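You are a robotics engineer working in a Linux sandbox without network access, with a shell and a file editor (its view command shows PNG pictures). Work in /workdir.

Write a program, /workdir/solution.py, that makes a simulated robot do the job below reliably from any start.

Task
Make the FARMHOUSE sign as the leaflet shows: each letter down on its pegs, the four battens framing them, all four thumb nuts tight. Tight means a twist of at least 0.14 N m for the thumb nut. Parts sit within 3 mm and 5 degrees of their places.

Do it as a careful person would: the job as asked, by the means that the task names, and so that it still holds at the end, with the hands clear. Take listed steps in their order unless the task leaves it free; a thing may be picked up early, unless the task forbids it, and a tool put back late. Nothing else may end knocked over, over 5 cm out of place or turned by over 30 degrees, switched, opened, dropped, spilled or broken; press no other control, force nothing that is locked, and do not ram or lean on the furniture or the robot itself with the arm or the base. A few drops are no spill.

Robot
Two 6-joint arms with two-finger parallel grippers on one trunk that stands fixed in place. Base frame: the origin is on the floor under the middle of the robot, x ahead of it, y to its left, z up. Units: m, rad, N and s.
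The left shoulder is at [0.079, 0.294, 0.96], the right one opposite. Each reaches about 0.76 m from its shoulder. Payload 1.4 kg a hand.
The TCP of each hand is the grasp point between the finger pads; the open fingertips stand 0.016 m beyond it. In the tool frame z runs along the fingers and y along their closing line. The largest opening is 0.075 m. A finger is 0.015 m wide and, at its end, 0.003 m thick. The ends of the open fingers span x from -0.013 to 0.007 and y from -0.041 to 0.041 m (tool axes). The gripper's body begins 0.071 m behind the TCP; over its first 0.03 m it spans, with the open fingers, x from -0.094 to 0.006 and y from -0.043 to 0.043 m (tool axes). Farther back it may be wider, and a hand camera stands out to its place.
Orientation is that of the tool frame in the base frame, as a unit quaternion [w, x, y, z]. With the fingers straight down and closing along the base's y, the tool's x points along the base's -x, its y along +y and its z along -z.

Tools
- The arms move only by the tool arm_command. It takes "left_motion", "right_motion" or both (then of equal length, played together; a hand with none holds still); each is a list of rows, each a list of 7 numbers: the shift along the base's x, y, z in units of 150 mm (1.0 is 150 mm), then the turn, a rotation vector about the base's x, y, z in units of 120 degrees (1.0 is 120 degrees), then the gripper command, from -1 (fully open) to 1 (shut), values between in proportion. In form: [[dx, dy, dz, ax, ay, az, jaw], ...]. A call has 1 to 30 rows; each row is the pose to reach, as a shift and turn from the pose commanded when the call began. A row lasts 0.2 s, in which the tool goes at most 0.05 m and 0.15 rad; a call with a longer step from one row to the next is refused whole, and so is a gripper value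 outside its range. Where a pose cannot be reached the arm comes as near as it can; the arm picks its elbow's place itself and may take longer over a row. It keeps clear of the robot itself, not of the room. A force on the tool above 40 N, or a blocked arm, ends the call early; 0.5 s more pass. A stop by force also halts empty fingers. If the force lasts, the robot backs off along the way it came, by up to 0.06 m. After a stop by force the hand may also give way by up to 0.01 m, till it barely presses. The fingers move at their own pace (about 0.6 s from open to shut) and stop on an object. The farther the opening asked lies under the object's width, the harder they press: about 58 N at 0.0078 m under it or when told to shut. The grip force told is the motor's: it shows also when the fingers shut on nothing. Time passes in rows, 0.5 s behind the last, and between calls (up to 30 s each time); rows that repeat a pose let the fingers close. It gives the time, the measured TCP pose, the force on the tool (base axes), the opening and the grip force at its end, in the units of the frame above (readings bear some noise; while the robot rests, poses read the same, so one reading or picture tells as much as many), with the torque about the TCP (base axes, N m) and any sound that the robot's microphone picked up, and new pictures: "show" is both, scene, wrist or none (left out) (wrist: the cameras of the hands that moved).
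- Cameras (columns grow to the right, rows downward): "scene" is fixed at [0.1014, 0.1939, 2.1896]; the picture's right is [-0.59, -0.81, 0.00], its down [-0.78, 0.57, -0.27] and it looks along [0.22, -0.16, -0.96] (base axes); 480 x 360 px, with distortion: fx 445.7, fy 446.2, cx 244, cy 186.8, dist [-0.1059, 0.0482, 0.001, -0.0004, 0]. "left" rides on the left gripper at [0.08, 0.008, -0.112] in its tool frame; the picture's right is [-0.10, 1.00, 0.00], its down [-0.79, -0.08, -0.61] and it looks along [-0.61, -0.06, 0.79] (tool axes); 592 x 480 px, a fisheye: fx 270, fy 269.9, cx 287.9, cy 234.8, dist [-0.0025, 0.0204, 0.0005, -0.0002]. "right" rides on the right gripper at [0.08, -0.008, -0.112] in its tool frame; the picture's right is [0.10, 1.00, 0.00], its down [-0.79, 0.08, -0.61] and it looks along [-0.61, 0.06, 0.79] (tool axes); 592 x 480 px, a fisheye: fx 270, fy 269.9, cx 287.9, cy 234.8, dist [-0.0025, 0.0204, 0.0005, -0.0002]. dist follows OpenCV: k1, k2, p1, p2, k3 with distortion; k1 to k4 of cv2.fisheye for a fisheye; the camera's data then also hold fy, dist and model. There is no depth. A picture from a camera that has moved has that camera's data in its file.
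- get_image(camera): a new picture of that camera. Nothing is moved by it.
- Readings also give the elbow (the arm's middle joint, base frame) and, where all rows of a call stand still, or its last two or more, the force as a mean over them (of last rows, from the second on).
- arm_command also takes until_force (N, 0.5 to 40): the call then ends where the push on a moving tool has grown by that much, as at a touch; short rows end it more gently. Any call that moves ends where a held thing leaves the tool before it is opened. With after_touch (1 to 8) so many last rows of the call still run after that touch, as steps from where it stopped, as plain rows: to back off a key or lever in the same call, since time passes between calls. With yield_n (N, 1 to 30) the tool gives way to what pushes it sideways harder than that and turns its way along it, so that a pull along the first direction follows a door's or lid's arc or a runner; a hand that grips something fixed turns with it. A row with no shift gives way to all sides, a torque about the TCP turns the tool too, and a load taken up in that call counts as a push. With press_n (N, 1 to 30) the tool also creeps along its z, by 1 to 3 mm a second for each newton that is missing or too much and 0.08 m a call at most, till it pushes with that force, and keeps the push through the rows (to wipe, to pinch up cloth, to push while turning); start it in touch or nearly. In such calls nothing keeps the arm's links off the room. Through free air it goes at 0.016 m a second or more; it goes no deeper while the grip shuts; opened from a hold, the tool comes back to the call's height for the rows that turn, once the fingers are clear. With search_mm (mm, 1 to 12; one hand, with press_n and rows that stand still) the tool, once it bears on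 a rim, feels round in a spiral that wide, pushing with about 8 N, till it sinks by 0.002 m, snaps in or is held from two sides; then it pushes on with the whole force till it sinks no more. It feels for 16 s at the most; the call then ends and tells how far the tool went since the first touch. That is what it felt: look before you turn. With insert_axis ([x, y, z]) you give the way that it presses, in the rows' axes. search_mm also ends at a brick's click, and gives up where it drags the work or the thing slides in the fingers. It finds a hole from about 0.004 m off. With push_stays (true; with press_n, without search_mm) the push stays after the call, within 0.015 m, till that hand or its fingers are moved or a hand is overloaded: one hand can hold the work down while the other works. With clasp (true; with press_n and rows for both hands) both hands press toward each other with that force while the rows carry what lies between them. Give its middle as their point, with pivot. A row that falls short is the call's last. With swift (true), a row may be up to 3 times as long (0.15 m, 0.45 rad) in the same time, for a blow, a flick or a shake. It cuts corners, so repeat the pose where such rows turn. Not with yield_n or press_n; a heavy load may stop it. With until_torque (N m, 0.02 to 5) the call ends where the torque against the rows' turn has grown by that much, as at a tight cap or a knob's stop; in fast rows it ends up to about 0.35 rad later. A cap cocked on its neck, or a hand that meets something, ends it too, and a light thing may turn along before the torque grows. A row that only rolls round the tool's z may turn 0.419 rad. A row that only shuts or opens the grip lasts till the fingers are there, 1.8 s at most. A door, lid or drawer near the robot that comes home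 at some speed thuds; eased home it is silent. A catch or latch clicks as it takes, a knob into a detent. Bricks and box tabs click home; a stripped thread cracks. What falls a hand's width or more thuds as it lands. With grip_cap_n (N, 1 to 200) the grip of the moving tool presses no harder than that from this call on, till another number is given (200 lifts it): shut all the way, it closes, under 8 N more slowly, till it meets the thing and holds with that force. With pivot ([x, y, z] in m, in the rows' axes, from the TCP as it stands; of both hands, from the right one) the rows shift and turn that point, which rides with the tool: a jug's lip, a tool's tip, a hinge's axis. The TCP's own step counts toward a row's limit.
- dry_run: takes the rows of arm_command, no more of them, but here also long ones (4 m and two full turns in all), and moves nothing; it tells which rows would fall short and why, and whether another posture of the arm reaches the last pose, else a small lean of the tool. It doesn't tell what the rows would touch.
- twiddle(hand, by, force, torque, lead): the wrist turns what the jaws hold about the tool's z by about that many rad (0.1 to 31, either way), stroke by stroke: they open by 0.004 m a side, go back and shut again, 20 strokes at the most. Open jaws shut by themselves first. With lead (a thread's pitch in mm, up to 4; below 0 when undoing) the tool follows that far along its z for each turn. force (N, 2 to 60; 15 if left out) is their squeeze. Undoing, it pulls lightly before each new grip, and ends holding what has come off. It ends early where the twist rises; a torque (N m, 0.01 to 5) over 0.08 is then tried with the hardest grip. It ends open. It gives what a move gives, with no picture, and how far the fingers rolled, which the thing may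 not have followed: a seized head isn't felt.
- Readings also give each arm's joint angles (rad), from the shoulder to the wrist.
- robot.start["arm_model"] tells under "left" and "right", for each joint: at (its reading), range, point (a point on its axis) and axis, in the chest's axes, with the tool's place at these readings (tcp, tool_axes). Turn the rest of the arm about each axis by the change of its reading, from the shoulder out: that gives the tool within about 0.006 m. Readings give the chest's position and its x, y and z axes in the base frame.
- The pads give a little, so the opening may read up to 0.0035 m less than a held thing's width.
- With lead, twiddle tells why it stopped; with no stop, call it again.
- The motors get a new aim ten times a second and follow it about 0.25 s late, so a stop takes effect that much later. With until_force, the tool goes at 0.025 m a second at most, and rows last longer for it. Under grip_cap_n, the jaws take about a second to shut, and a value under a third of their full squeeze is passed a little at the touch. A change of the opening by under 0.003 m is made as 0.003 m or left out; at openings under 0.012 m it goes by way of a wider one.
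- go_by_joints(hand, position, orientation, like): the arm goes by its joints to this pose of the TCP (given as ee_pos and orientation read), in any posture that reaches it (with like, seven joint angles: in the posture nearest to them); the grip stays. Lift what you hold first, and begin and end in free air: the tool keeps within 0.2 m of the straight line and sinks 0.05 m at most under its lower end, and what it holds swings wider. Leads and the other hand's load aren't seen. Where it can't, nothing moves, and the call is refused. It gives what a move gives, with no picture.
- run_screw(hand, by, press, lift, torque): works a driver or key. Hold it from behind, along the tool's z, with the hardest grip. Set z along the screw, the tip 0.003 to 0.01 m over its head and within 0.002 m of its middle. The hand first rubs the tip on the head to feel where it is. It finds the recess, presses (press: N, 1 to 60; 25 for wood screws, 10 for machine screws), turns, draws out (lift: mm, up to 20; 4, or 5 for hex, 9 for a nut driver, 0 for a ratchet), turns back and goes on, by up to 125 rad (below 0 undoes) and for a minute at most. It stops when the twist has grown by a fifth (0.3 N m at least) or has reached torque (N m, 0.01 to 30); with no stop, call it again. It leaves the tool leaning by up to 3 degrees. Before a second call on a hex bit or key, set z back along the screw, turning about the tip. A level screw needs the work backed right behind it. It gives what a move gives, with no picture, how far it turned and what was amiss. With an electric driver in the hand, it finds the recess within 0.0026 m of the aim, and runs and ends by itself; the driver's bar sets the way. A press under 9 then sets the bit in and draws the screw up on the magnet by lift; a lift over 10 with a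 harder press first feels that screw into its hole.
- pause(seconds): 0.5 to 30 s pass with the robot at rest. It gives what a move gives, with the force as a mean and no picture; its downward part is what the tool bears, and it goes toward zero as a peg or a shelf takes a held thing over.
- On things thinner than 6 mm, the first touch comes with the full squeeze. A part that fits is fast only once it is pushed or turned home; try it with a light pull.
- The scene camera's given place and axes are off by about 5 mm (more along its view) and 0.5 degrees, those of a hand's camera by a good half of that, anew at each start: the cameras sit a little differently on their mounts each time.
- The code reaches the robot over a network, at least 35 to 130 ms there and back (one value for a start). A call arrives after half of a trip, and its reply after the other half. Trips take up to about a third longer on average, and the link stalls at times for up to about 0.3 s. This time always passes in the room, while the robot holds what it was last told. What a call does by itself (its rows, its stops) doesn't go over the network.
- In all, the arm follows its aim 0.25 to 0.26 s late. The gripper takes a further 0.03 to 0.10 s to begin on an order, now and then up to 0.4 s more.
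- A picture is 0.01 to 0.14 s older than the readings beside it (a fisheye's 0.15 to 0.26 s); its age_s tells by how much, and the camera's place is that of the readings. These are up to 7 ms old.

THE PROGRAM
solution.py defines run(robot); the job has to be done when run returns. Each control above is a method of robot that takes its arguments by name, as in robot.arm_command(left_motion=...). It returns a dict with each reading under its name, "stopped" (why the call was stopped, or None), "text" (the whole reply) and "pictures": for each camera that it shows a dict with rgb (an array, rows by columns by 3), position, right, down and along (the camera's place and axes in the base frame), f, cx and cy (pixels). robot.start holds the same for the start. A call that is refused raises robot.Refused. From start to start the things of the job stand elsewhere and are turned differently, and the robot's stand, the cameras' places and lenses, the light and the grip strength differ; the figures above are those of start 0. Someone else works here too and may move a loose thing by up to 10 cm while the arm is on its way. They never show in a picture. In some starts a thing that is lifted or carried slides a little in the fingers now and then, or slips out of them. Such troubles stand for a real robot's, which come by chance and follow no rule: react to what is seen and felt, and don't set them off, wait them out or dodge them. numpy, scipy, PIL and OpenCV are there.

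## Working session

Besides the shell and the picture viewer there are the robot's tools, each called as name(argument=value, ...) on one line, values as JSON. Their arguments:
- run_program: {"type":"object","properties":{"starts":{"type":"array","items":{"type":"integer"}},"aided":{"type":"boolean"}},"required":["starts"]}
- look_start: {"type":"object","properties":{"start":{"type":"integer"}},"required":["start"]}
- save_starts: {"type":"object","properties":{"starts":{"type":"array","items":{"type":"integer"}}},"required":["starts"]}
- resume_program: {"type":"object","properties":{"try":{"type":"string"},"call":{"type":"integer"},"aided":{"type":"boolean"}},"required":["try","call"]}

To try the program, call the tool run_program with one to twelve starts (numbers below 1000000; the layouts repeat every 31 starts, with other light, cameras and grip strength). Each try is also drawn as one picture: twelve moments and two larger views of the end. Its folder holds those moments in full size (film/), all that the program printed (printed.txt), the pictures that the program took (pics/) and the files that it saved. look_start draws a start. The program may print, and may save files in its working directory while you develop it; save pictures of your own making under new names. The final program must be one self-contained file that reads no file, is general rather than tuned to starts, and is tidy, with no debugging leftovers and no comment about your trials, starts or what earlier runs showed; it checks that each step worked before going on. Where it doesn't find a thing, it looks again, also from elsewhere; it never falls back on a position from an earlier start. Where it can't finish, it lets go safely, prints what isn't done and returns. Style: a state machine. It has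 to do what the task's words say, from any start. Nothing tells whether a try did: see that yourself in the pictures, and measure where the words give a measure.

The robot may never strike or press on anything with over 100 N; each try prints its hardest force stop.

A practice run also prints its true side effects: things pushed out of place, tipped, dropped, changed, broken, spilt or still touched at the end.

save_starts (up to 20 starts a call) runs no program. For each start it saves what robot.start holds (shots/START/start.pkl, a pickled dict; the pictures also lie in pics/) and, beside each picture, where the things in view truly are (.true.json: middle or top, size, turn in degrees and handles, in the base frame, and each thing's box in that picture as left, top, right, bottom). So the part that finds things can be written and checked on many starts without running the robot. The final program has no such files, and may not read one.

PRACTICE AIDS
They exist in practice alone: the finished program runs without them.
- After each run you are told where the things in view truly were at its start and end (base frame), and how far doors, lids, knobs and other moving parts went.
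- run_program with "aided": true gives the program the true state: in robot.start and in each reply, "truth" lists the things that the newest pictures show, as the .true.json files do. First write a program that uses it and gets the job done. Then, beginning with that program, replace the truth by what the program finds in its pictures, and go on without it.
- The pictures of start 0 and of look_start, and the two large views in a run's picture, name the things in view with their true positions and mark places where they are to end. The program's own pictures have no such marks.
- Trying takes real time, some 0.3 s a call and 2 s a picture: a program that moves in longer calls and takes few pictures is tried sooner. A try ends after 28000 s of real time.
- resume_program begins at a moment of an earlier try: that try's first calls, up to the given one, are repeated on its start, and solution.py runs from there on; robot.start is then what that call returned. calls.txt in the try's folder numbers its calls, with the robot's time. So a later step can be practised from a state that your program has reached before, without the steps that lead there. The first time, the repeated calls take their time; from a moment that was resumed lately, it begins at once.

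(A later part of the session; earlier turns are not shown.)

View /workdir/v/o1.png

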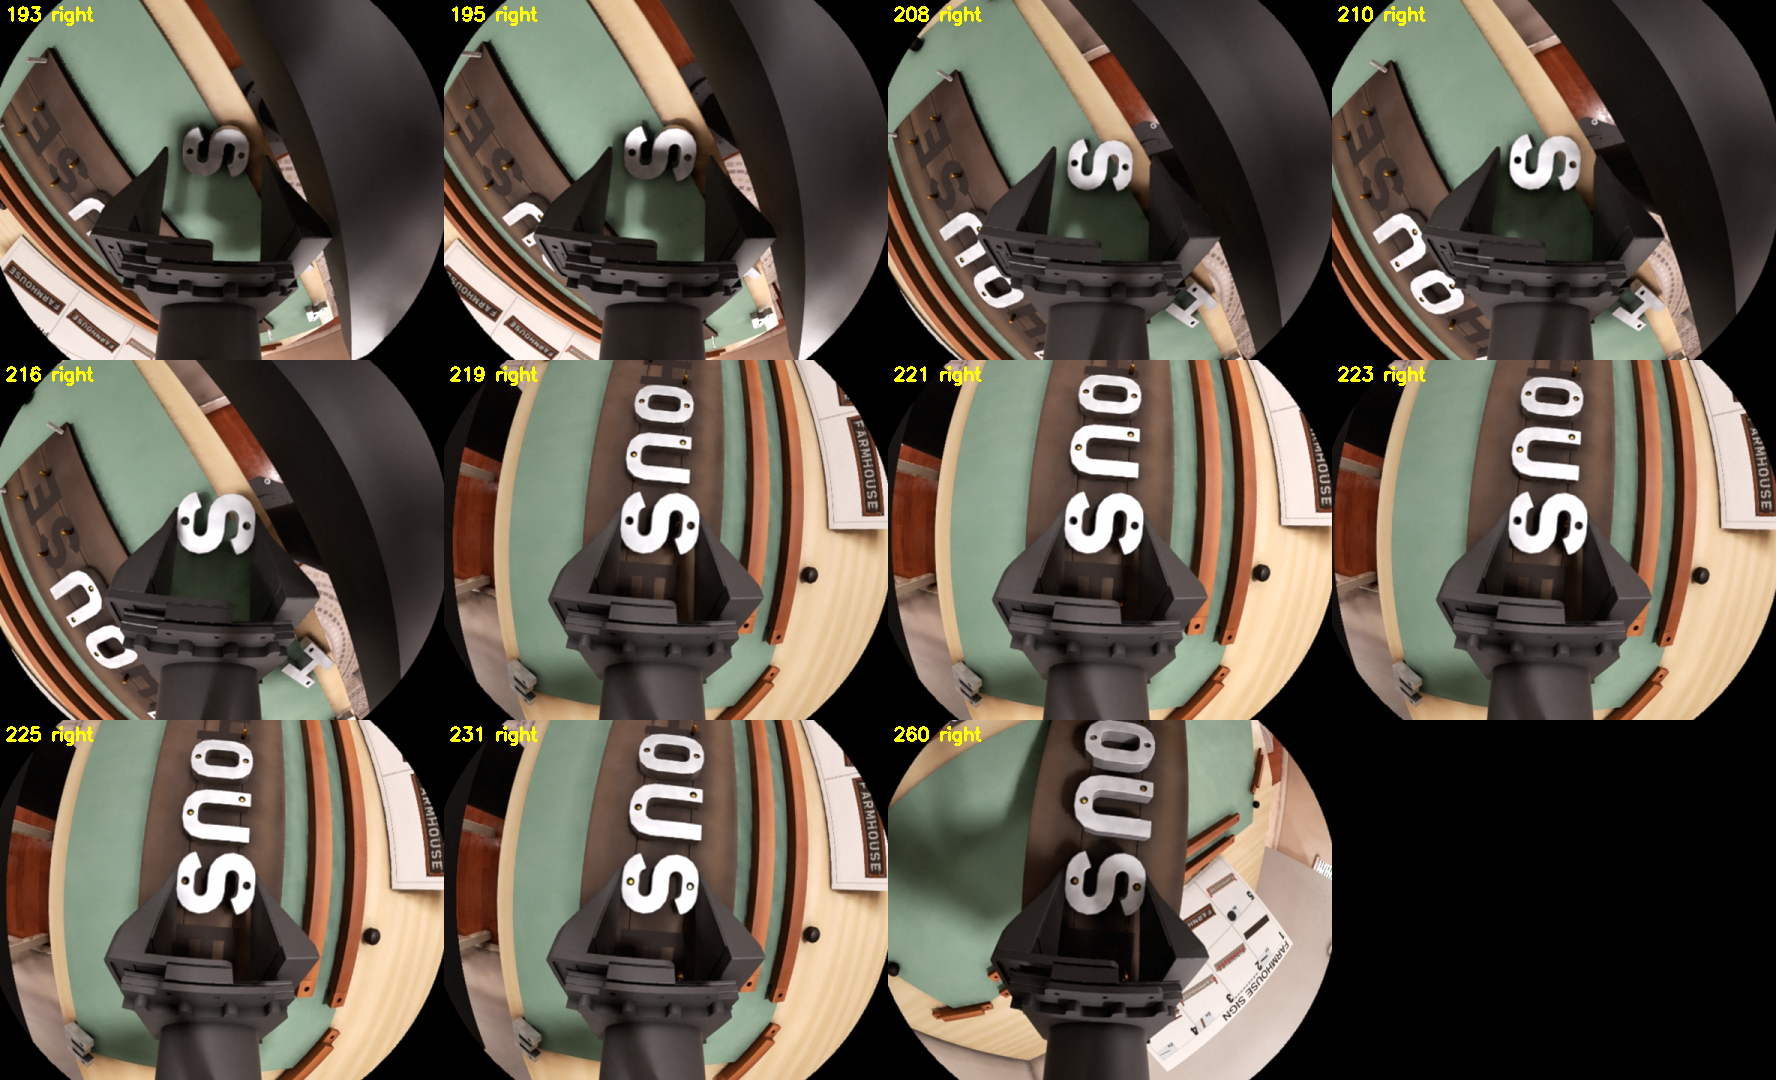

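View /workdir/v/o.png

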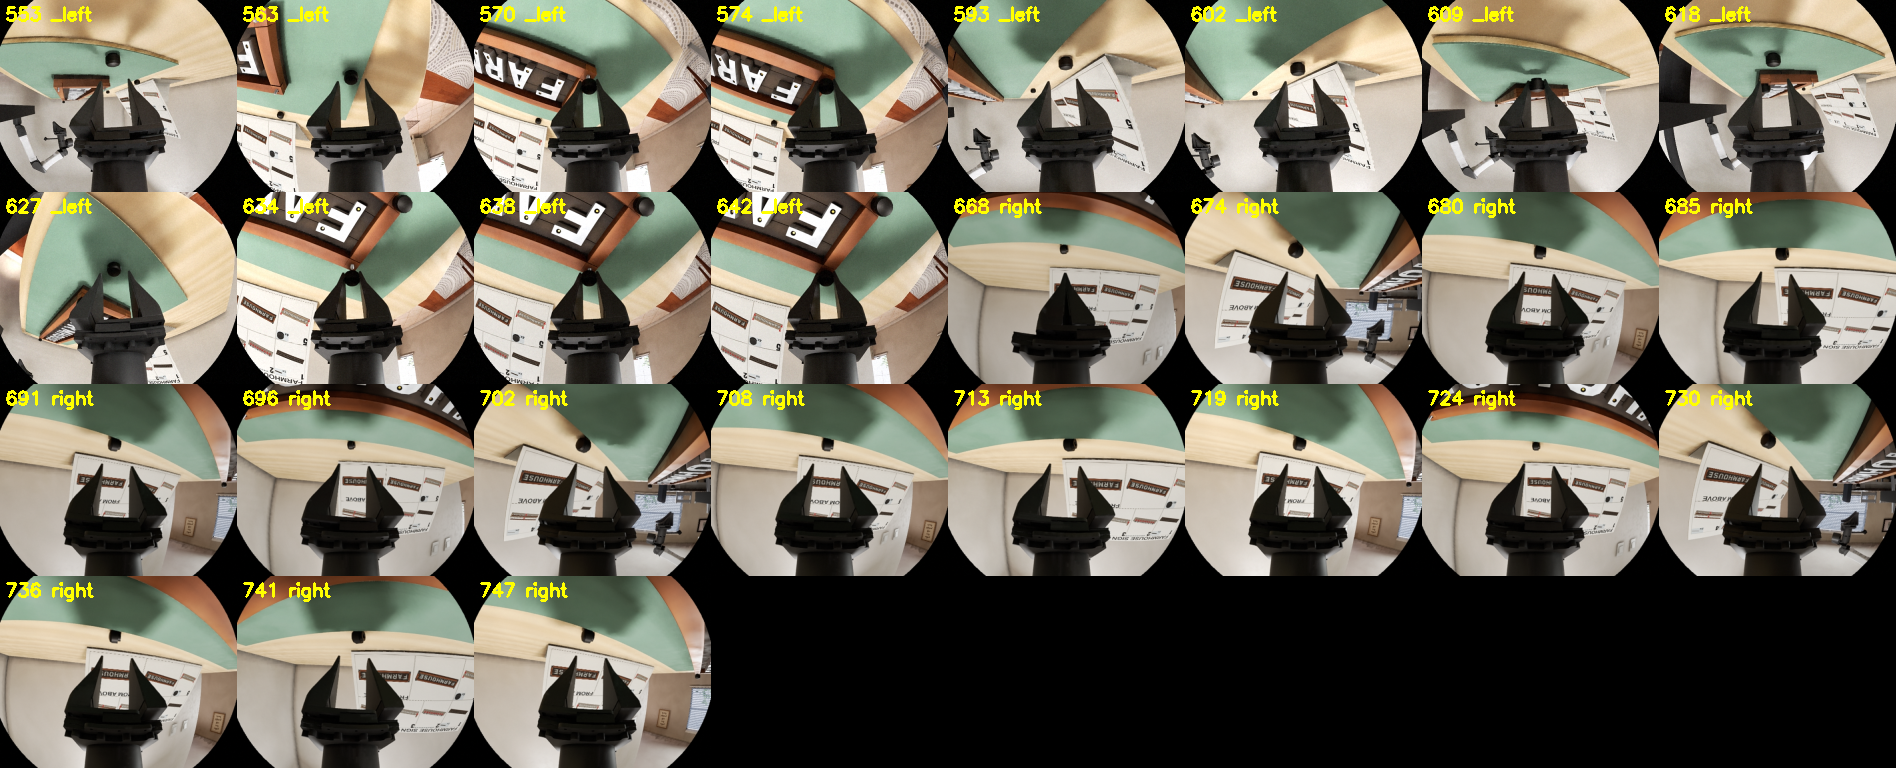

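```bash
cd /workdir; cat src/p6_plan.py
```

```text
# ---------------------------------------------------------------- the table and what lies on it

BOARD_SOLID = (BOARD, shift(z=MAT_Z / 2))
PINS = [(PIN, frame(at=foot)) for foot in PEGS] + [(STUD, frame(at=foot)) for foot in STUDS]
PLACES = {LETTERS[name]: [letter_place(name)] for name in WORD}
PLACES[SHORT] = [flat(side * STUD_X * MM, 0, SHORT.height / 2, np.pi / 2) for side in (-1, 1)]
PLACES[LONG] = [shift(0, side * STUD_Y * MM, LONG.height / 2) for side in (-1, 1)]
PLACES[NUT] = [frame(at=foot + UP * (LONG.height + NUT.height / 2)) for foot in STUDS]
LEAFLET_X, LEAFLET_Y, WALL_X = 0.29, 0.2, 0.6
STEPS = ("letter", "short batten", "long batten", "nut")


def gap_to(solids, points):
    """The least distance of points from (shape, pose) solids, up to 30 mm."""
    least = 30 * MM
    low, high = points.min(0), points.max(0)
    for shape, pose in solids:
        centre = pose[:3, 3]
        if norm(centre - np.clip(centre, low, high)) < shape.radius + shape.height + least:
            least = min(least, shape.gap((points - centre) @ pose[:3, :3]).min())
    return least


def height_above_ground(points):
    return min(points[:, 2].min() - TABLE_Z, gap_to([BOARD_SOLID, (MAT, MAT_PLACE)], points))


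def on_table(shape, pose):
    """Whether a part could lie there; the pictures on the leaflet are no parts."""
    x, y, z = pose[:3, 3]
    on_leaflet = abs(x) < LEAFLET_X - 0.05 and y > (LEAFLET_Y if shape.kind == "letter" else LEAFLET_Y + 0.08)
    highest = 50 * MM if abs(x) < 0.33 and abs(y) < 0.1 else 25 * MM if y < LEAFLET_Y else 10 * MM
    return abs(x) < 0.62 and -0.21 < y < 0.42 and TABLE_Z - 8 * MM < z < highest and not on_leaflet


class Part:
    """A part of the kit: its pose in the board's frame, if known, and the place it has been put on.

    For a nut, laid_axis is its axis as it was last let go, and rounds counts how often it has been found tight.
    """

    def __init__(self, shape):
        self.shape = shape
        self.pose, self.merit, self.place = None, 0.0, None
        self.last_seen = None
        self.failures = 0
        self.inspected, self.laid_axis, self.rounds = False, np.zeros(3), 0

    def forget(self):
        if self.pose is not None:
            self.last_seen = self.pose[:3, 3]
        self.pose, self.merit, self.place = None, 0.0, None
        self.inspected, self.laid_axis, self.rounds = False, np.zeros(3), 0

    def covers(self, shape, pose):
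        """Whether another thing at that pose would be this one, seen again."""
        offset = pose[:3, 3] - self.pose[:3, 3]
        return ((norm(offset[:2]) < 20 * MM and (abs(offset[2]) < 11 * MM or shape is self.shape))
                or self.shape.gap(apply(inverse(self.pose), pose[:3, 3])) < 5 * MM
                or shape.gap(apply(inverse(pose), self.pose[:3, 3])) < 5 * MM)


class Lost(Trouble):
    """A part is not where it should be."""

    def __init__(self, part):
        super().__init__(f"the {part.shape.name} does not show where it should be")
        part.forget()


class Table:
    """What is known of the parts."""

    def __init__(self):
        self.parts = [Part(shape) for shape, places in PLACES.items() for _ in places]

    def solids(self, but=None):
        return [(part.shape, part.pose) for part in self.parts if part.pose is not None and part is not but]

    def landmarks(self):
        return [(part.shape, part.pose) for part in self.parts if part.place is not None and part.shape is not NUT]

    def missing(self):
        return [part for part in self.parts if part.pose is None]

    def open_parts(self):
        """The parts of the first step that is not done."""
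        for kind in STEPS:
            parts = [part for part in self.parts if part.shape.kind == kind and part.place is None]
            if parts:
                return parts
        return []

    def buried(self, part):
        """Whether another part lies on this one."""
        higher = [(shape, pose) for shape, pose in self.solids(but=part) if pose[2, 3] > part.pose[2, 3] + 4 * MM]
        return gap_to(higher, apply(part.pose, part.shape.rim) + UP * (part.shape.height + 3 * MM)) < 1 * MM

    def free_places(self, shape):
        return [place for place in PLACES[shape] if not any(part.place is place for part in self.parts)]

    def note(self, shape, fit):
        """Takes in a sighting, unless a better one contradicts it."""
        rivals = [part for part in self.parts if part.pose is not None and part.covers(shape, fit.pose)]
        if not on_table(shape, fit.pose) or any(part.place is not None or part.merit >= fit.merit for part in rivals):
            return
        loose = [part for part in self.parts if part.shape is shape and part.place is None]
        own = min(loose, key=lambda part: (part not in rivals, part.merit), default=None)
        if own is not None and own.merit < fit.merit:
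            for part in rivals:
                part.forget()
            own.pose, own.merit, own.inspected = fit.pose, fit.merit, False

    def search(self, view, around, reach, floor=MAT_Z):
        """Looks in a picture for the kinds of parts that are missing or doubtful."""
        wanted = {part.shape for part in self.parts if part.place is None
                  and (part.pose is None or (part.shape.kind == "letter" and part.merit < 0.6 * part.shape.size))}
        names = [name for name in WORD if LETTERS[name] in wanted]
        found = [(LETTERS[name], fit) for name, fit in find_letters(view, names, floor, around, reach)] if names else []
        if SHORT in wanted:
            found += [(SHORT, fit) for fit in find_battens(view, SHORT, floor, around, reach + 0.05, np.arange(0, 180, 4) * DEG)]
        if LONG in wanted:
            found += [(LONG, fit) for fit in find_battens(view, LONG, floor, around, 0.35, np.arange(-21, 21.1, 1.5) * DEG)]
        if NUT in wanted:
            found += [(NUT, fit) for fit in find_nuts(view, floor, around, reach + 0.05)]
        for shape, fit in sorted(found, key=lambda pair: -pair[1].merit):
            if fit.share > 0.75:
                fit.pose = resting(shape, fit.pose, view.eye)
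                self.note(shape, fit)


# ---------------------------------------------------------------- planning holds and moves

PAD, KNOB = np.array([0, 0, 10 * MM]), np.array([-3 * MM, 0, 10 * MM])
HOVER = 35 * MM
GIVE = 4 * MM
BATTEN_LEANS = np.array([0, 6, -6, 12, -12, 18, -18, 24, -24, 30, -30, 33, -33]) * DEG
FAR_NUT_LEANS = np.array([0, 25, -25, 35, -35, 45, -45, 55, -55]) * DEG
PITCHES, NEAR_LETTER_PITCHES = np.array([10, 0, 20, 30, 40, -12]) * DEG, np.array([-24, -35]) * DEG
SCREWING_PITCHES, NUT_YAW = np.array([10, 20]) * DEG, 125 * DEG
FETCHING_PITCHES = np.array([-33, -22, -6, 10, 24, 36, 47]) * DEG
FAR, FARTHEST_NUT, LONGEST_PULL, CLASP = 0.55, 0.73, 0.075, 0.045
RELEASE_TILTS = np.array([0, 14, 24, 54, 100, 106, 180]) * DEG
NUT_STOPS = [(x, y) for x in (-0.372, 0.372) for y in np.arange(-0.11, 0.12, 0.055)]
NUT_STOPS += [(x, y) for x in np.arange(-0.21, 0.22, 0.07) for y in (-0.12, 0.12)]


def hand_outline():
    """Points on one finger, with the jaws shut, and on the hand's body and camera."""
    finger = []
    for z in (16, 12, 8, 4, 0, -6, -12, -20, -28, -38, -47, -56):
        thickness = np.interp(z, FINGER_BACK[::-1, 2], FINGER_BACK[::-1, 1])
        far = np.interp(z, [-56, *FINGER_PAD[:0:-1, 2]], [-71, *FINGER_PAD[:0:-1, 0]]) - 1
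        finger += [(x, y, z) for x in np.linspace(far, 6.5, int((6.5 - far) / (4 if z > -10 else 8)) + 2)
                   for y in (0, thickness)]
    body = [(x, y, -60) for x in np.linspace(-94, 10, 11) for y in np.linspace(-46, 46, 9)]
    camera = [(x, y, z) for x in (68, 94) for y in (-21, 0, 21) for z in (-99, -123)]
    return np.array(finger) * MM, np.array(body + camera) * MM


FINGER_POINTS, BODY_POINTS = hand_outline()
WRIST_POINTS = np.array([(-44, 0, -166), (-44, 0, -240)]) * MM


def over_the_wall(tool):
    """How much too near the hand or the wrist comes to the wall at the table's right end."""
    return max(apply(tool, BODY_POINTS)[:, 0].max() + 15 * MM, apply(tool, WRIST_POINTS)[:, 0].max() + 90 * MM) - WALL_X


def hand_points(opening):
    finger = FINGER_POINTS + [0, opening / 2, 0]
    return np.vstack([finger, finger * [1, -1, 1], BODY_POINTS])


def hand_gap(part, solids, points):
    """The room around a hand's points. A nut may sit deeper or shallower than planned, so the body needs more."""
    gap = gap_to(solids, points)
    return min(gap, gap_to(solids, points[-len(BODY_POINTS):]) - 6 * MM) if part.shape is NUT else gap


def reach_cost(arm, tool):
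    """How awkward a pose is for an arm; infinite where it is out of reach or too near the trunk."""
    joints = arm.joints_for(tool)
    room = arm.room(joints)
    body = apply(tool, BODY_POINTS)
    ahead, aside, _ = apply(arm.calibration.board, body).T
    inward = aside * arm.outward
    near = ahead[inward > -0.25].min(initial=1)
    if (room < 0.01 or inward.max() > 0.24 or near < 0.14 or over_the_wall(tool) > 0
            or any(np.abs(joints - other).max() < 0.12 for other in arm.refused)):
        return np.inf
    x, y, z = tool[:3, 3]
    front = np.maximum(LEAFLET_Y, (z < 0.06) * (y + 0.01 - np.maximum(np.sign(x) * (x - body[:, 0]) - 0.03, 0)))
    leaflet = (body[:, 1] - front - 0.2 * body[:, 2])[np.abs(body[:, 0]) < LEAFLET_X + 0.06 * (z < 0.06)].max(initial=0)
    stretch, fold = max(-20 * DEG - joints[2], 0), max(joints[2] - 45 * DEG, 0)
    over_stand = max(0.175 - near, 0.15 - ahead[np.abs(aside) < 0.46].min(initial=1), 0)
    return 8 * max(0.2 - room, 0) + stretch + 4 * stretch ** 2 + 6 * fold + 60 * (over_stand + leaflet)


def pose_cost(arm, tool):
    """The reach cost of a pose together with the way up from it."""
    cost = reach_cost(arm, tool)
    return cost if np.isinf(cost) else max(cost, reach_cost(arm, shift(z=HOVER) @ tool))


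class Hold:
    """A way to hold a part: the tool in the part's frame as it comes to grip, and once it has gripped.

    A pressed hold is taken with the fingertips on the ground. The spares are by how much the jaws may come wider.
    """

    def __init__(self, coming, tool, width, cost, spares, pressed):
        self.coming, self.tool, self.width, self.cost, self.pressed = coming, tool, width, cost, pressed
        self.openings = [min(width + spare * MM, FULL_OPENING) for spare in spares]
        self.opening = self.openings[0]


def tips_down(R, middle, floor, opening):
    """The tool, turned by R, with its pads around a vertical line and its fingertips just over a floor."""
    tool = frame(R, middle - R @ PAD)
    return shift(z=floor + 2 * MM - apply(tool, hand_points(opening)[:-len(BODY_POINTS)])[:, 2].min()) @ tool


def holds_on(shape, grips, lean):
    """Holds on a flat part; a batten that is taken with a lean turns square to the pads as they close."""
    pressed = abs(lean) > 15 * DEG
    spares = (28, 16) if pressed else (16, 11, 7)
    rises = np.array((0,) if pressed else (0, 3, 7) if isinstance(shape, Batten) else (0, 3)) * MM
    for rank, (x, y, closing, width) in enumerate(grips):
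        for flip in (0, 180):
            for pitch in PITCHES if isinstance(shape, Batten) else np.r_[PITCHES, NEAR_LETTER_PITCHES]:
                R, low = pointing((closing - 90 + flip) * DEG, pitch), -shape.height / 2
                for rise in rises:
                    height = low + rise + (9.5 + 6.5 * abs(np.sin(pitch)) - 6 * (1 - np.cos(pitch))) * MM
                    middle = np.array([x * MM, y * MM, height])
                    tool, leaning = frame(R, middle - R @ PAD), turn([lean, 0, 0]) @ R
                    coming = frame(leaning, middle + UP * 12 * MM * abs(np.sin(lean)) - leaning @ PAD)
                    if pressed:
                        coming = tips_down(leaning, middle - (0, 6 * MM * np.sin(lean), 0), low, (width + spares[0]) * MM)
                    cost = 0.2 * rank + 1.5 * abs(pitch - 8 * DEG) + 1.4 * (pitch < -15 * DEG) + rise / (3 * MM)
                    cost += 6 * abs(lean) + 30 * max(abs(lean) - 30 * DEG, 0)
                    yield Hold(coming, tool, width * MM, cost, spares, pressed)


def holds_on_nut(pose, pitches, lean=0.0):
    """Holds on a nut's knob; a lean lays the hand flatter, for reach. The gripped nut's y runs from pad to pad."""
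    axis, centre = pose[:3, 2], pose[:3, 3]
    floor, heading = centre[2] + (NUT.rim @ pose[2, :3]).min(), np.arctan2(axis[1], axis[0])
    for yaw in heading + np.arange(0, 360, 15) * DEG:
        across = pointing(yaw)[:, 1]
        skew = axis @ across
        if abs(skew) < 0.6:
            square = unit(axis - skew * across)
            gripped = frame(np.c_[np.cross(across, square), across, square], centre)
            for pitch in pitches:
                R = turn(lean * np.cross(across, UP)) @ pointing(yaw, pitch)
                middle = centre + axis * 1.5 * MM + pointing(yaw, pitch)[:, 2] * 3 * MM
                middle -= (skew * 1.5 * MM + np.tan(lean) * 6 * MM) * across
                coming, closed = (tips_down(R, middle, floor, NUT.WIDTH + spare) for spare in (16 * MM, 0))
                cost = abs(pitch - SCREWING_PITCHES[0]) + 6 * abs(skew) + 3 * abs(lean)
                cost += 8 * max(pitch - 45 * DEG, -25 * DEG - pitch, 0)
                tool = inverse(gripped) @ shift(z=-2 * MM) @ closed
                yield Hold(inverse(pose) @ coming, tool, NUT.WIDTH, cost, (16,), True)


class Plan:
    """Which arms take a part by which holds, and where to; place is None for a stop on the way."""

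    def __init__(self, part, holds, goal, place, cost):
        self.part, self.holds, self.goal, self.place, self.cost = part, holds, goal, place, cost


class Planner:
    def __init__(self, table, arms):
        self.table, self.arms = table, arms
        self.tried = []

    def obstacles(self, part, pose):
        return self.table.solids(but=part) + PINS + ([BOARD_SOLID] if pose[2, 3] < 5 * MM else [])

    def pick_cost(self, arm, part, pose, hold):
        """The cost of taking a part with a hold; sets the hold's opening to what leaves most room."""
        tool = pose @ hold.coming
        cost = pose_cost(arm, tool)
        if np.isinf(cost):
            return cost
        solids, best = self.obstacles(part, pose) + [(part.shape, pose)], -1
        for opening in hold.openings:
            points = apply(tool, hand_points(opening))
            gap = hand_gap(part, solids, points) if height_above_ground(points) > 1.5 * MM else -1
            if gap > best:
                best, hold.opening = gap, opening
            if best > 5 * MM:
                break
        tried = sum(side == arm.side and norm(six(inverse(other) @ tool) * [1, 1, 1, 0.1, 0.1, 0.1]) < 0.02
                    for side, other in self.tried)
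        return cost + hold.cost + 2 * tried + max(6 - best / MM, 0) ** 2 / 6 if best > 1 * MM else np.inf

    def put_cost(self, arm, part, goal, hold):
        """The cost of putting a held part down."""
< truncated lines 302-330 >
... own in options.values()) < 0.6:
                        break

    @staticmethod
    def holds(arm, shape, pose, lean):
        """The holds on a flat part; on a long batten, those at the arm's own end that look outward."""
        if shape is not LONG:
            return holds_on(shape, shape.grips, lean)
        grips = [grip for grip in shape.grips if grip[0] * pose[0, 0] * arm.outward > 0]
        return [hold for hold in holds_on(shape, grips, lean) if hold.tool[0, 0] * hold.tool[0, 3] > 0]

    def best(self, part, picks, goals):
        """The cheapest plan that takes a part to one of the (goal, place) pairs, or None."""
        best = None
        for options in picks:
            for goal, place in goals:
                holds, total = {}, 0.0
                for arm, own in options.items():
                    least = np.inf
                    for cost, hold in own:
                        if cost < least:
                            cost += self.put_cost(arm, part, goal, hold)
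                            if cost < least:
                                least, holds[arm] = cost, hold
                    total += least / len(options)
                if np.isfinite(total) and (best is None or total < best.cost):
                    best = Plan(part, holds, goal, place, total)
        return best

    def goals(self, part):
        """The (goal, place) pairs of a part; the far long batten goes on first, unless that keeps failing."""
        shape = part.shape
        places = self.table.free_places(shape)[-1 if shape is LONG and part.failures < 3 else 0:]
        turns = (NUT_YAW,) if shape is NUT else (0, np.pi) if shape.symmetric else (0,)
        return [(place @ flat(0, 0, 0, yaw), place) for place in places for yaw in turns]

    def direct(self, part, pose):
        if part.shape is NUT and tilt_of(pose) > 20 * DEG:
            return None
        return self.best(part, list(self.picks(part, pose)), self.goals(part))

    def stops(self, part):
        """Free poses on the mat for a part, those nearest to where it belongs first."""
        shape = part.shape
        spots = [(x, -0.118) for x in np.arange(-0.36, 0.361, 0.02)]
        spots += [(side * 0.365, y) for side in (-1, 1) for y in np.arange(-0.1, 0.11, 0.025)]
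        homes = np.array([place[:2, 3] for place in self.table.free_places(shape)] or [part.pose[:2, 3]])
        spots.sort(key=lambda spot: norm(homes - spot, axis=1).min() + 0.3 * norm(part.pose[:2, 3] - spot))
        solids = self.table.solids(but=part) + [BOARD_SOLID]
        rim = shape.rim * [1, 1, 0]
        for x, y in spots:
            poses = [flat(x, y, MAT_Z + shape.height / 2, yaw) for yaw in np.arange(0, 360, 30) * DEG]
            poses = [pose for pose in poses if gap_to(solids, apply(pose, rim)) > 13 * MM
                     and (np.abs(apply(inverse(MAT_PLACE) @ pose, rim)[:, :2]) < MAT.outline.max(0) + 4 * MM).all()]
            if poses:
                yield poses

    def by_way_of_a_stop(self, part):
        """A plan that first lays a part down where it can be taken better, or None."""
        picks, best = list(self.picks(part, part.pose)), None
        if not picks:
            return None
        for count, poses in enumerate(self.stops(part)):
            for pose in poses:
                first = self.best(part, picks, [(pose, None)])
                second = first and (best is None or first.cost < best.cost) and self.direct(part, pose)
                if second and (best is None or first.cost + second.cost < best.cost):
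                    first.cost += second.cost
                    best = first
            if best and count >= 1:
                break
        return best

    def onward_cost(self, part, spot, upright):
        """How well a nut could go on from a stop: to a stud if it stands upright, else by another turn."""
        pose = lying(NUT, np.eye(3), np.r_[spot, 0])
        if gap_to(self.table.solids(but=part), pose[None, :3, 3]) < 29 * MM:
            return np.inf
        if not upright:
            return 15 * min(abs(norm(arm.offset(pose[:3, 3])) - 0.38) for arm in self.arms) + 2 * (abs(spot[0]) < 0.3)
        onward = self.direct(part, pose)
        homes = [norm(place[:2, 3] - spot) for place in self.table.free_places(NUT)]
        return onward.cost if onward else 5 + 10 * min(homes, default=0)

    def nut_stop(self, part):
        """A plan that lays a nut on a stop, as nearly upright as one move can turn it, or None."""
        picks = []
        for options in self.picks(part, part.pose, FETCHING_PITCHES):
            (arm, own), = options.items()
            by_angle = {round(np.arctan2(*hold.tool[[0, 2], 2]) / (5 * DEG)): (cost, hold) for cost, hold in own[::-1]}
            picks.append({arm: sorted(by_angle.values(), key=lambda pair: pair[0])})
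        picks = sorted(picks, key=lambda options: min(own[0][0] for own in options.values()))[:2]
        best, onward = None, {}
        for tilt in RELEASE_TILTS[RELEASE_TILTS < tilt_of(part.pose) + 20 * DEG]:
            upright = tilt < 30 * DEG
            turns = [turn(UP * yaw) @ turn([0, way * tilt, 0]) for yaw in np.arange(0, 360, 30) * DEG for way in (1, -1)]
            for spot in NUT_STOPS:
                plan = self.best(part, picks, [(lying(NUT, R, np.r_[spot, 0]), None) for R in turns])
                if plan and (not best or plan.cost + 3 * tilt < best.cost):
                    if (spot, upright) not in onward:
                        onward[spot, upright] = self.onward_cost(part, spot, upright)
                    plan.cost += 3 * tilt + 4 * (not upright) + onward[spot, upright]
                    best = plan if plan.cost < (best.cost if best else np.inf) else best
        return best

    def plan(self, part):
        direct = self.direct(part, part.pose)
        if direct and (direct.cost < 3 or part.shape is LONG):
            return direct
        other = self.nut_stop(part) if part.shape is NUT else self.by_way_of_a_stop(part)
        return other if other and (not direct or other.cost + 1.5 < direct.cost) else direct

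    def fetch_cost(self, part, spot):
        """The cost of the best hold on a nut that would stand at a spot."""
        if min(norm(arm.offset(spot)) for arm in self.arms) > FARTHEST_NUT:
            return np.inf
        picks = self.picks(part, lying(NUT, np.eye(3), spot), FETCHING_PITCHES)
        return min((own[0][0] for options in picks for own in options.values()), default=np.inf)

    def pull_nut(self, part):
        """For a nut out of reach: by arm, a tool that is hooked over it, and a way nearer; else None."""
        top = part.pose[:3, 3] + UP * NUT.height / 2
        if top[1] < MAT_EDGE or np.isfinite(self.fetch_cost(part, top)):
            return None
        arm = min(self.arms, key=lambda arm: norm(arm.offset(top)))
        away = unit(arm.offset(top))
        ways = [np.array([x, y, 0]) for x in np.arange(-0.12, 0.121, 0.03)
                for y in {max(back, MAT_EDGE + 20 * MM - top[1]) for back in (-0.03, -0.06, -0.09)}]

        def cost_of(way):
            ends = [min(self.fetch_cost(part, top + way + (aside, 4 * MM, 0)), 9) for aside in (-12 * MM, 12 * MM)]
            return np.mean(ends) + 20 * norm(way) + 20 * way @ away

        way = min((way for way in ways if norm(way) > 10 * MM), key=cost_of)
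        if way @ away > -10 * MM and cost_of(way) >= 9:
            return None
        return self.hook(arm, part, way * min(LONGEST_PULL / norm(way), 1), 17 * MM, 42 * DEG)

    def pull_flat(self, part):
        """The same for a letter or a short batten; it comes only so near that the fingers still fit in front of it."""
        centre = part.pose[:3, 3]
        arm = min(self.arms, key=lambda arm: norm(arm.offset(centre)))
        solids = self.obstacles(part, part.pose) + [(MAT, MAT_PLACE)] * int(floor_at(centre) < MAT_Z)
        rim, way, step = apply(part.pose, part.shape.rim) + UP * MM, np.zeros(3), np.array([0, -4 * MM, 0])
        needed = min(gap_to(solids, rim) - 1 * MM, 19 * MM)
        while norm(way) < LONGEST_PULL and gap_to(solids, rim + way + step) > needed:
            way += step
        if norm(way) < 10 * MM or (norm(arm.offset(centre)) < FAR and floor_at(centre) == MAT_Z):
            return None
        beyond = rim[np.abs(rim[:, 0] - centre[0]) < 8 * MM, 1].max() - centre[1] + 10 * MM
        return self.hook(arm, part, way, beyond, 24 * DEG)

    def stroke_cost(self, arm, part, tools):
        """The reach cost of poses with shut fingers; infinite where they would touch something else than the part."""
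        cost = max(pose_cost(arm, tool) for tool in tools)
        if np.isinf(cost):
            return cost
        points = np.vstack([apply(shift(z=-3 * MM) @ tool, hand_points(0)) for tool in tools])
        return cost if min(height_above_ground(points), gap_to(self.obstacles(part, part.pose), points)) > 2 * MM else np.inf

    def hook(self, arm, part, way, beyond, steepest):
        """The best pose with the fingertips so far beyond the middle of a part's top, for a pull along a way."""
        top = part.pose[:3, 3] + UP * part.shape.height / 2
        away, best, least = arm.offset(top), None, np.inf
        for yaw in np.arctan2(away[1], away[0]) + np.arange(-45, 46, 15) * DEG:
            for pitch in np.arange(steepest, 67 * DEG, 3 * DEG):
                for roll in np.array([-90, -75, 75, 90]) * DEG:
                    R = pointing(yaw, pitch) @ turn(UP * roll)
                    ahead = unit(R[:, 2] * [1, 1, 0])
                    tool = frame(R, top + ahead * beyond - R[:, 2] * 16 * MM)
                    cost = 6 * pitch + abs(np.cos(roll)) + 3 * norm(ahead + unit(way))
                    if cost < least:
                        cost += self.stroke_cost(arm, part, [tool, shift(*way) @ tool])
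                        if cost < least:
                            best, least = ({arm: tool}, way), cost
        return best

    def pull_long(self, part):
        """The same for a long batten, which is lifted onto the mat between two shut hands that press on its ends."""
        pose, best, least = part.pose, None, np.inf
        along = pose[:3, 0] * np.sign(pose[0, 0])
        for x in (0, pose[0, 3] / 2, pose[0, 3]):
            for y in np.arange(0.115, min(pose[1, 3] - 0.025, 0.16), 0.01):
                goal = flat(x, y, MAT_Z + LONG.height / 2, yaw_of(pose))
                way, tools = (goal - pose)[:3, 3], {}
                for arm in self.arms:
                    for pitch in np.arange(51, 20, -6) * DEG:
                        R = pointing(np.arctan2(along[0], -along[1]), pitch) @ turn(UP * arm.outward * np.pi / 2)
                        tool = frame(R, pose[:3, 3] + along * arm.outward * 0.315 + UP * LONG.height / 2)
                        if (self.stroke_cost(arm, part, [tool, shift(*way) @ tool]) < 2
                                and reach_cost(arm, shift(-arm.outward * CLASP) @ tool) < 2):
                            tools[arm] = tool
                free = len(tools) == 2 and gap_to(self.obstacles(part, goal), apply(goal, LONG.rim)) > 12 * MM
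                onward = free and self.direct(part, goal)
                if onward and onward.cost + 10 * norm(way) < least:
                    best, least = (tools, way), onward.cost + 10 * norm(way)
        return best

    @staticmethod
    def clasp(arm, way):
        """True joint angles that press a hand inward, up, along a way, down and outward again."""
        inward, up = np.array([-arm.outward * CLASP, 0, 0]), UP * 32 * MM
        steps = (0 * UP, inward, inward + up, inward + up + way * [1, 1, 0], inward + way - 4 * MM * UP, way)
        corners = [shift(*step) @ arm.tool for step in steps]
        return [joints for A, B in zip(corners, corners[1:]) for joints in arm.line(A, B, 0.006)]

    @staticmethod
    def swing(arm, place, grasp, height, until=None):
        """True joint angles that turn a hand about a stud, from as far clockwise as it gets to the other end."""
        def tool(yaw):
            turned = place @ flat(0, 0, 0, yaw) @ grasp
            return shift(z=height - turned[2, 3]) @ turned

        def reached(yaw):
            return arm.room(arm.joints_for(tool(yaw))) > 0.17 and np.isfinite(reach_cost(arm, tool(yaw)))

        ends = [NUT_YAW, NUT_YAW]
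        for end, step in ((0, -4 * DEG), (1, 4 * DEG)):
            while reached(ends[end] + step):
                ends[end] += step
        low, high = ends[0], ends[1] if until is None else until
        return [arm.joints_for(tool(yaw)) for yaw in np.linspace(low, high, int((high - low) / 0.38) + 2)]

    def stroke(self, arm, part):
        """The swing of a hand that turns a nut on its stud; the farther that is, the more the fingers are pitched."""
        pitch = np.interp(norm(arm.offset(part.place[:3, 3])), (0.45, 0.53), (10 * DEG, 26 * DEG))
        knob = KNOB + ((0, -2.5, 2)[part.failures % 3] * MM, 0, 0)
        return self.swing(arm, part.place, frame(pointing(0, pitch)) @ frame(at=-knob), LONG.height + 20 * MM)

    def side_view(self, part, sights):
        """An arm and a pose from which a nut shows from the side, unlike the earlier sights; or None."""
        pose, best, least = lying(NUT, np.eye(3), part.pose[:3, 3]), None, np.inf
        for hold in holds_on_nut(pose, FETCHING_PITCHES):
            tool = shift(z=HOVER) @ pose @ hold.coming
            sight = unit(apply(tool, nominal_mount("left")[:3, 3]) - pose[:3, 3])
            apart = min([norm(sight - other) for other in sights] + [1.0])
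            cost = 6 * (1 - apart) + (2 if sights else 6) * abs(np.arccos(sight[2]) - 62 * DEG)
            if cost < least and gap_to(self.table.solids() + PINS, apply(tool, hand_points(hold.opening))) > 8 * MM:
                for arm in self.arms:
                    if cost + reach_cost(arm, tool) < least:
                        best, least = (arm, tool), cost + reach_cost(arm, tool)
        return best

    @staticmethod
    def viewpoint(arm, spot, distance, yaw=None):
        """A pose from which the arm's camera sees a spot well, or None."""
        sight = np.array([-np.sin(20 * DEG), 0, np.cos(20 * DEG)])
        best, least = None, np.inf
        for own in np.arange(0, 360, 30) * DEG:
            for pitch in np.array([-25, -10, 5, 20, 35]) * DEG:
                R = pointing(own, pitch)
                for stretch in (1, 1.25, 1.55):
                    tool = frame(R, spot - R @ (stretch * distance * sight + nominal_mount(arm.side)[:3, 3]))
                    cost = abs(pitch + 10 * DEG) + 2 * (stretch - 1)
                    cost += 0.3 * abs(arm.joints_for(tool)[5]) if yaw is None else abs(wrap(own - yaw))
                    if cost < least and apply(tool, hand_points(FULL_OPENING))[:, 2].min() > 55 * MM:
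                        cost += reach_cost(arm, tool)
                        if cost < least:
                            best, least = tool, cost
        return best
```

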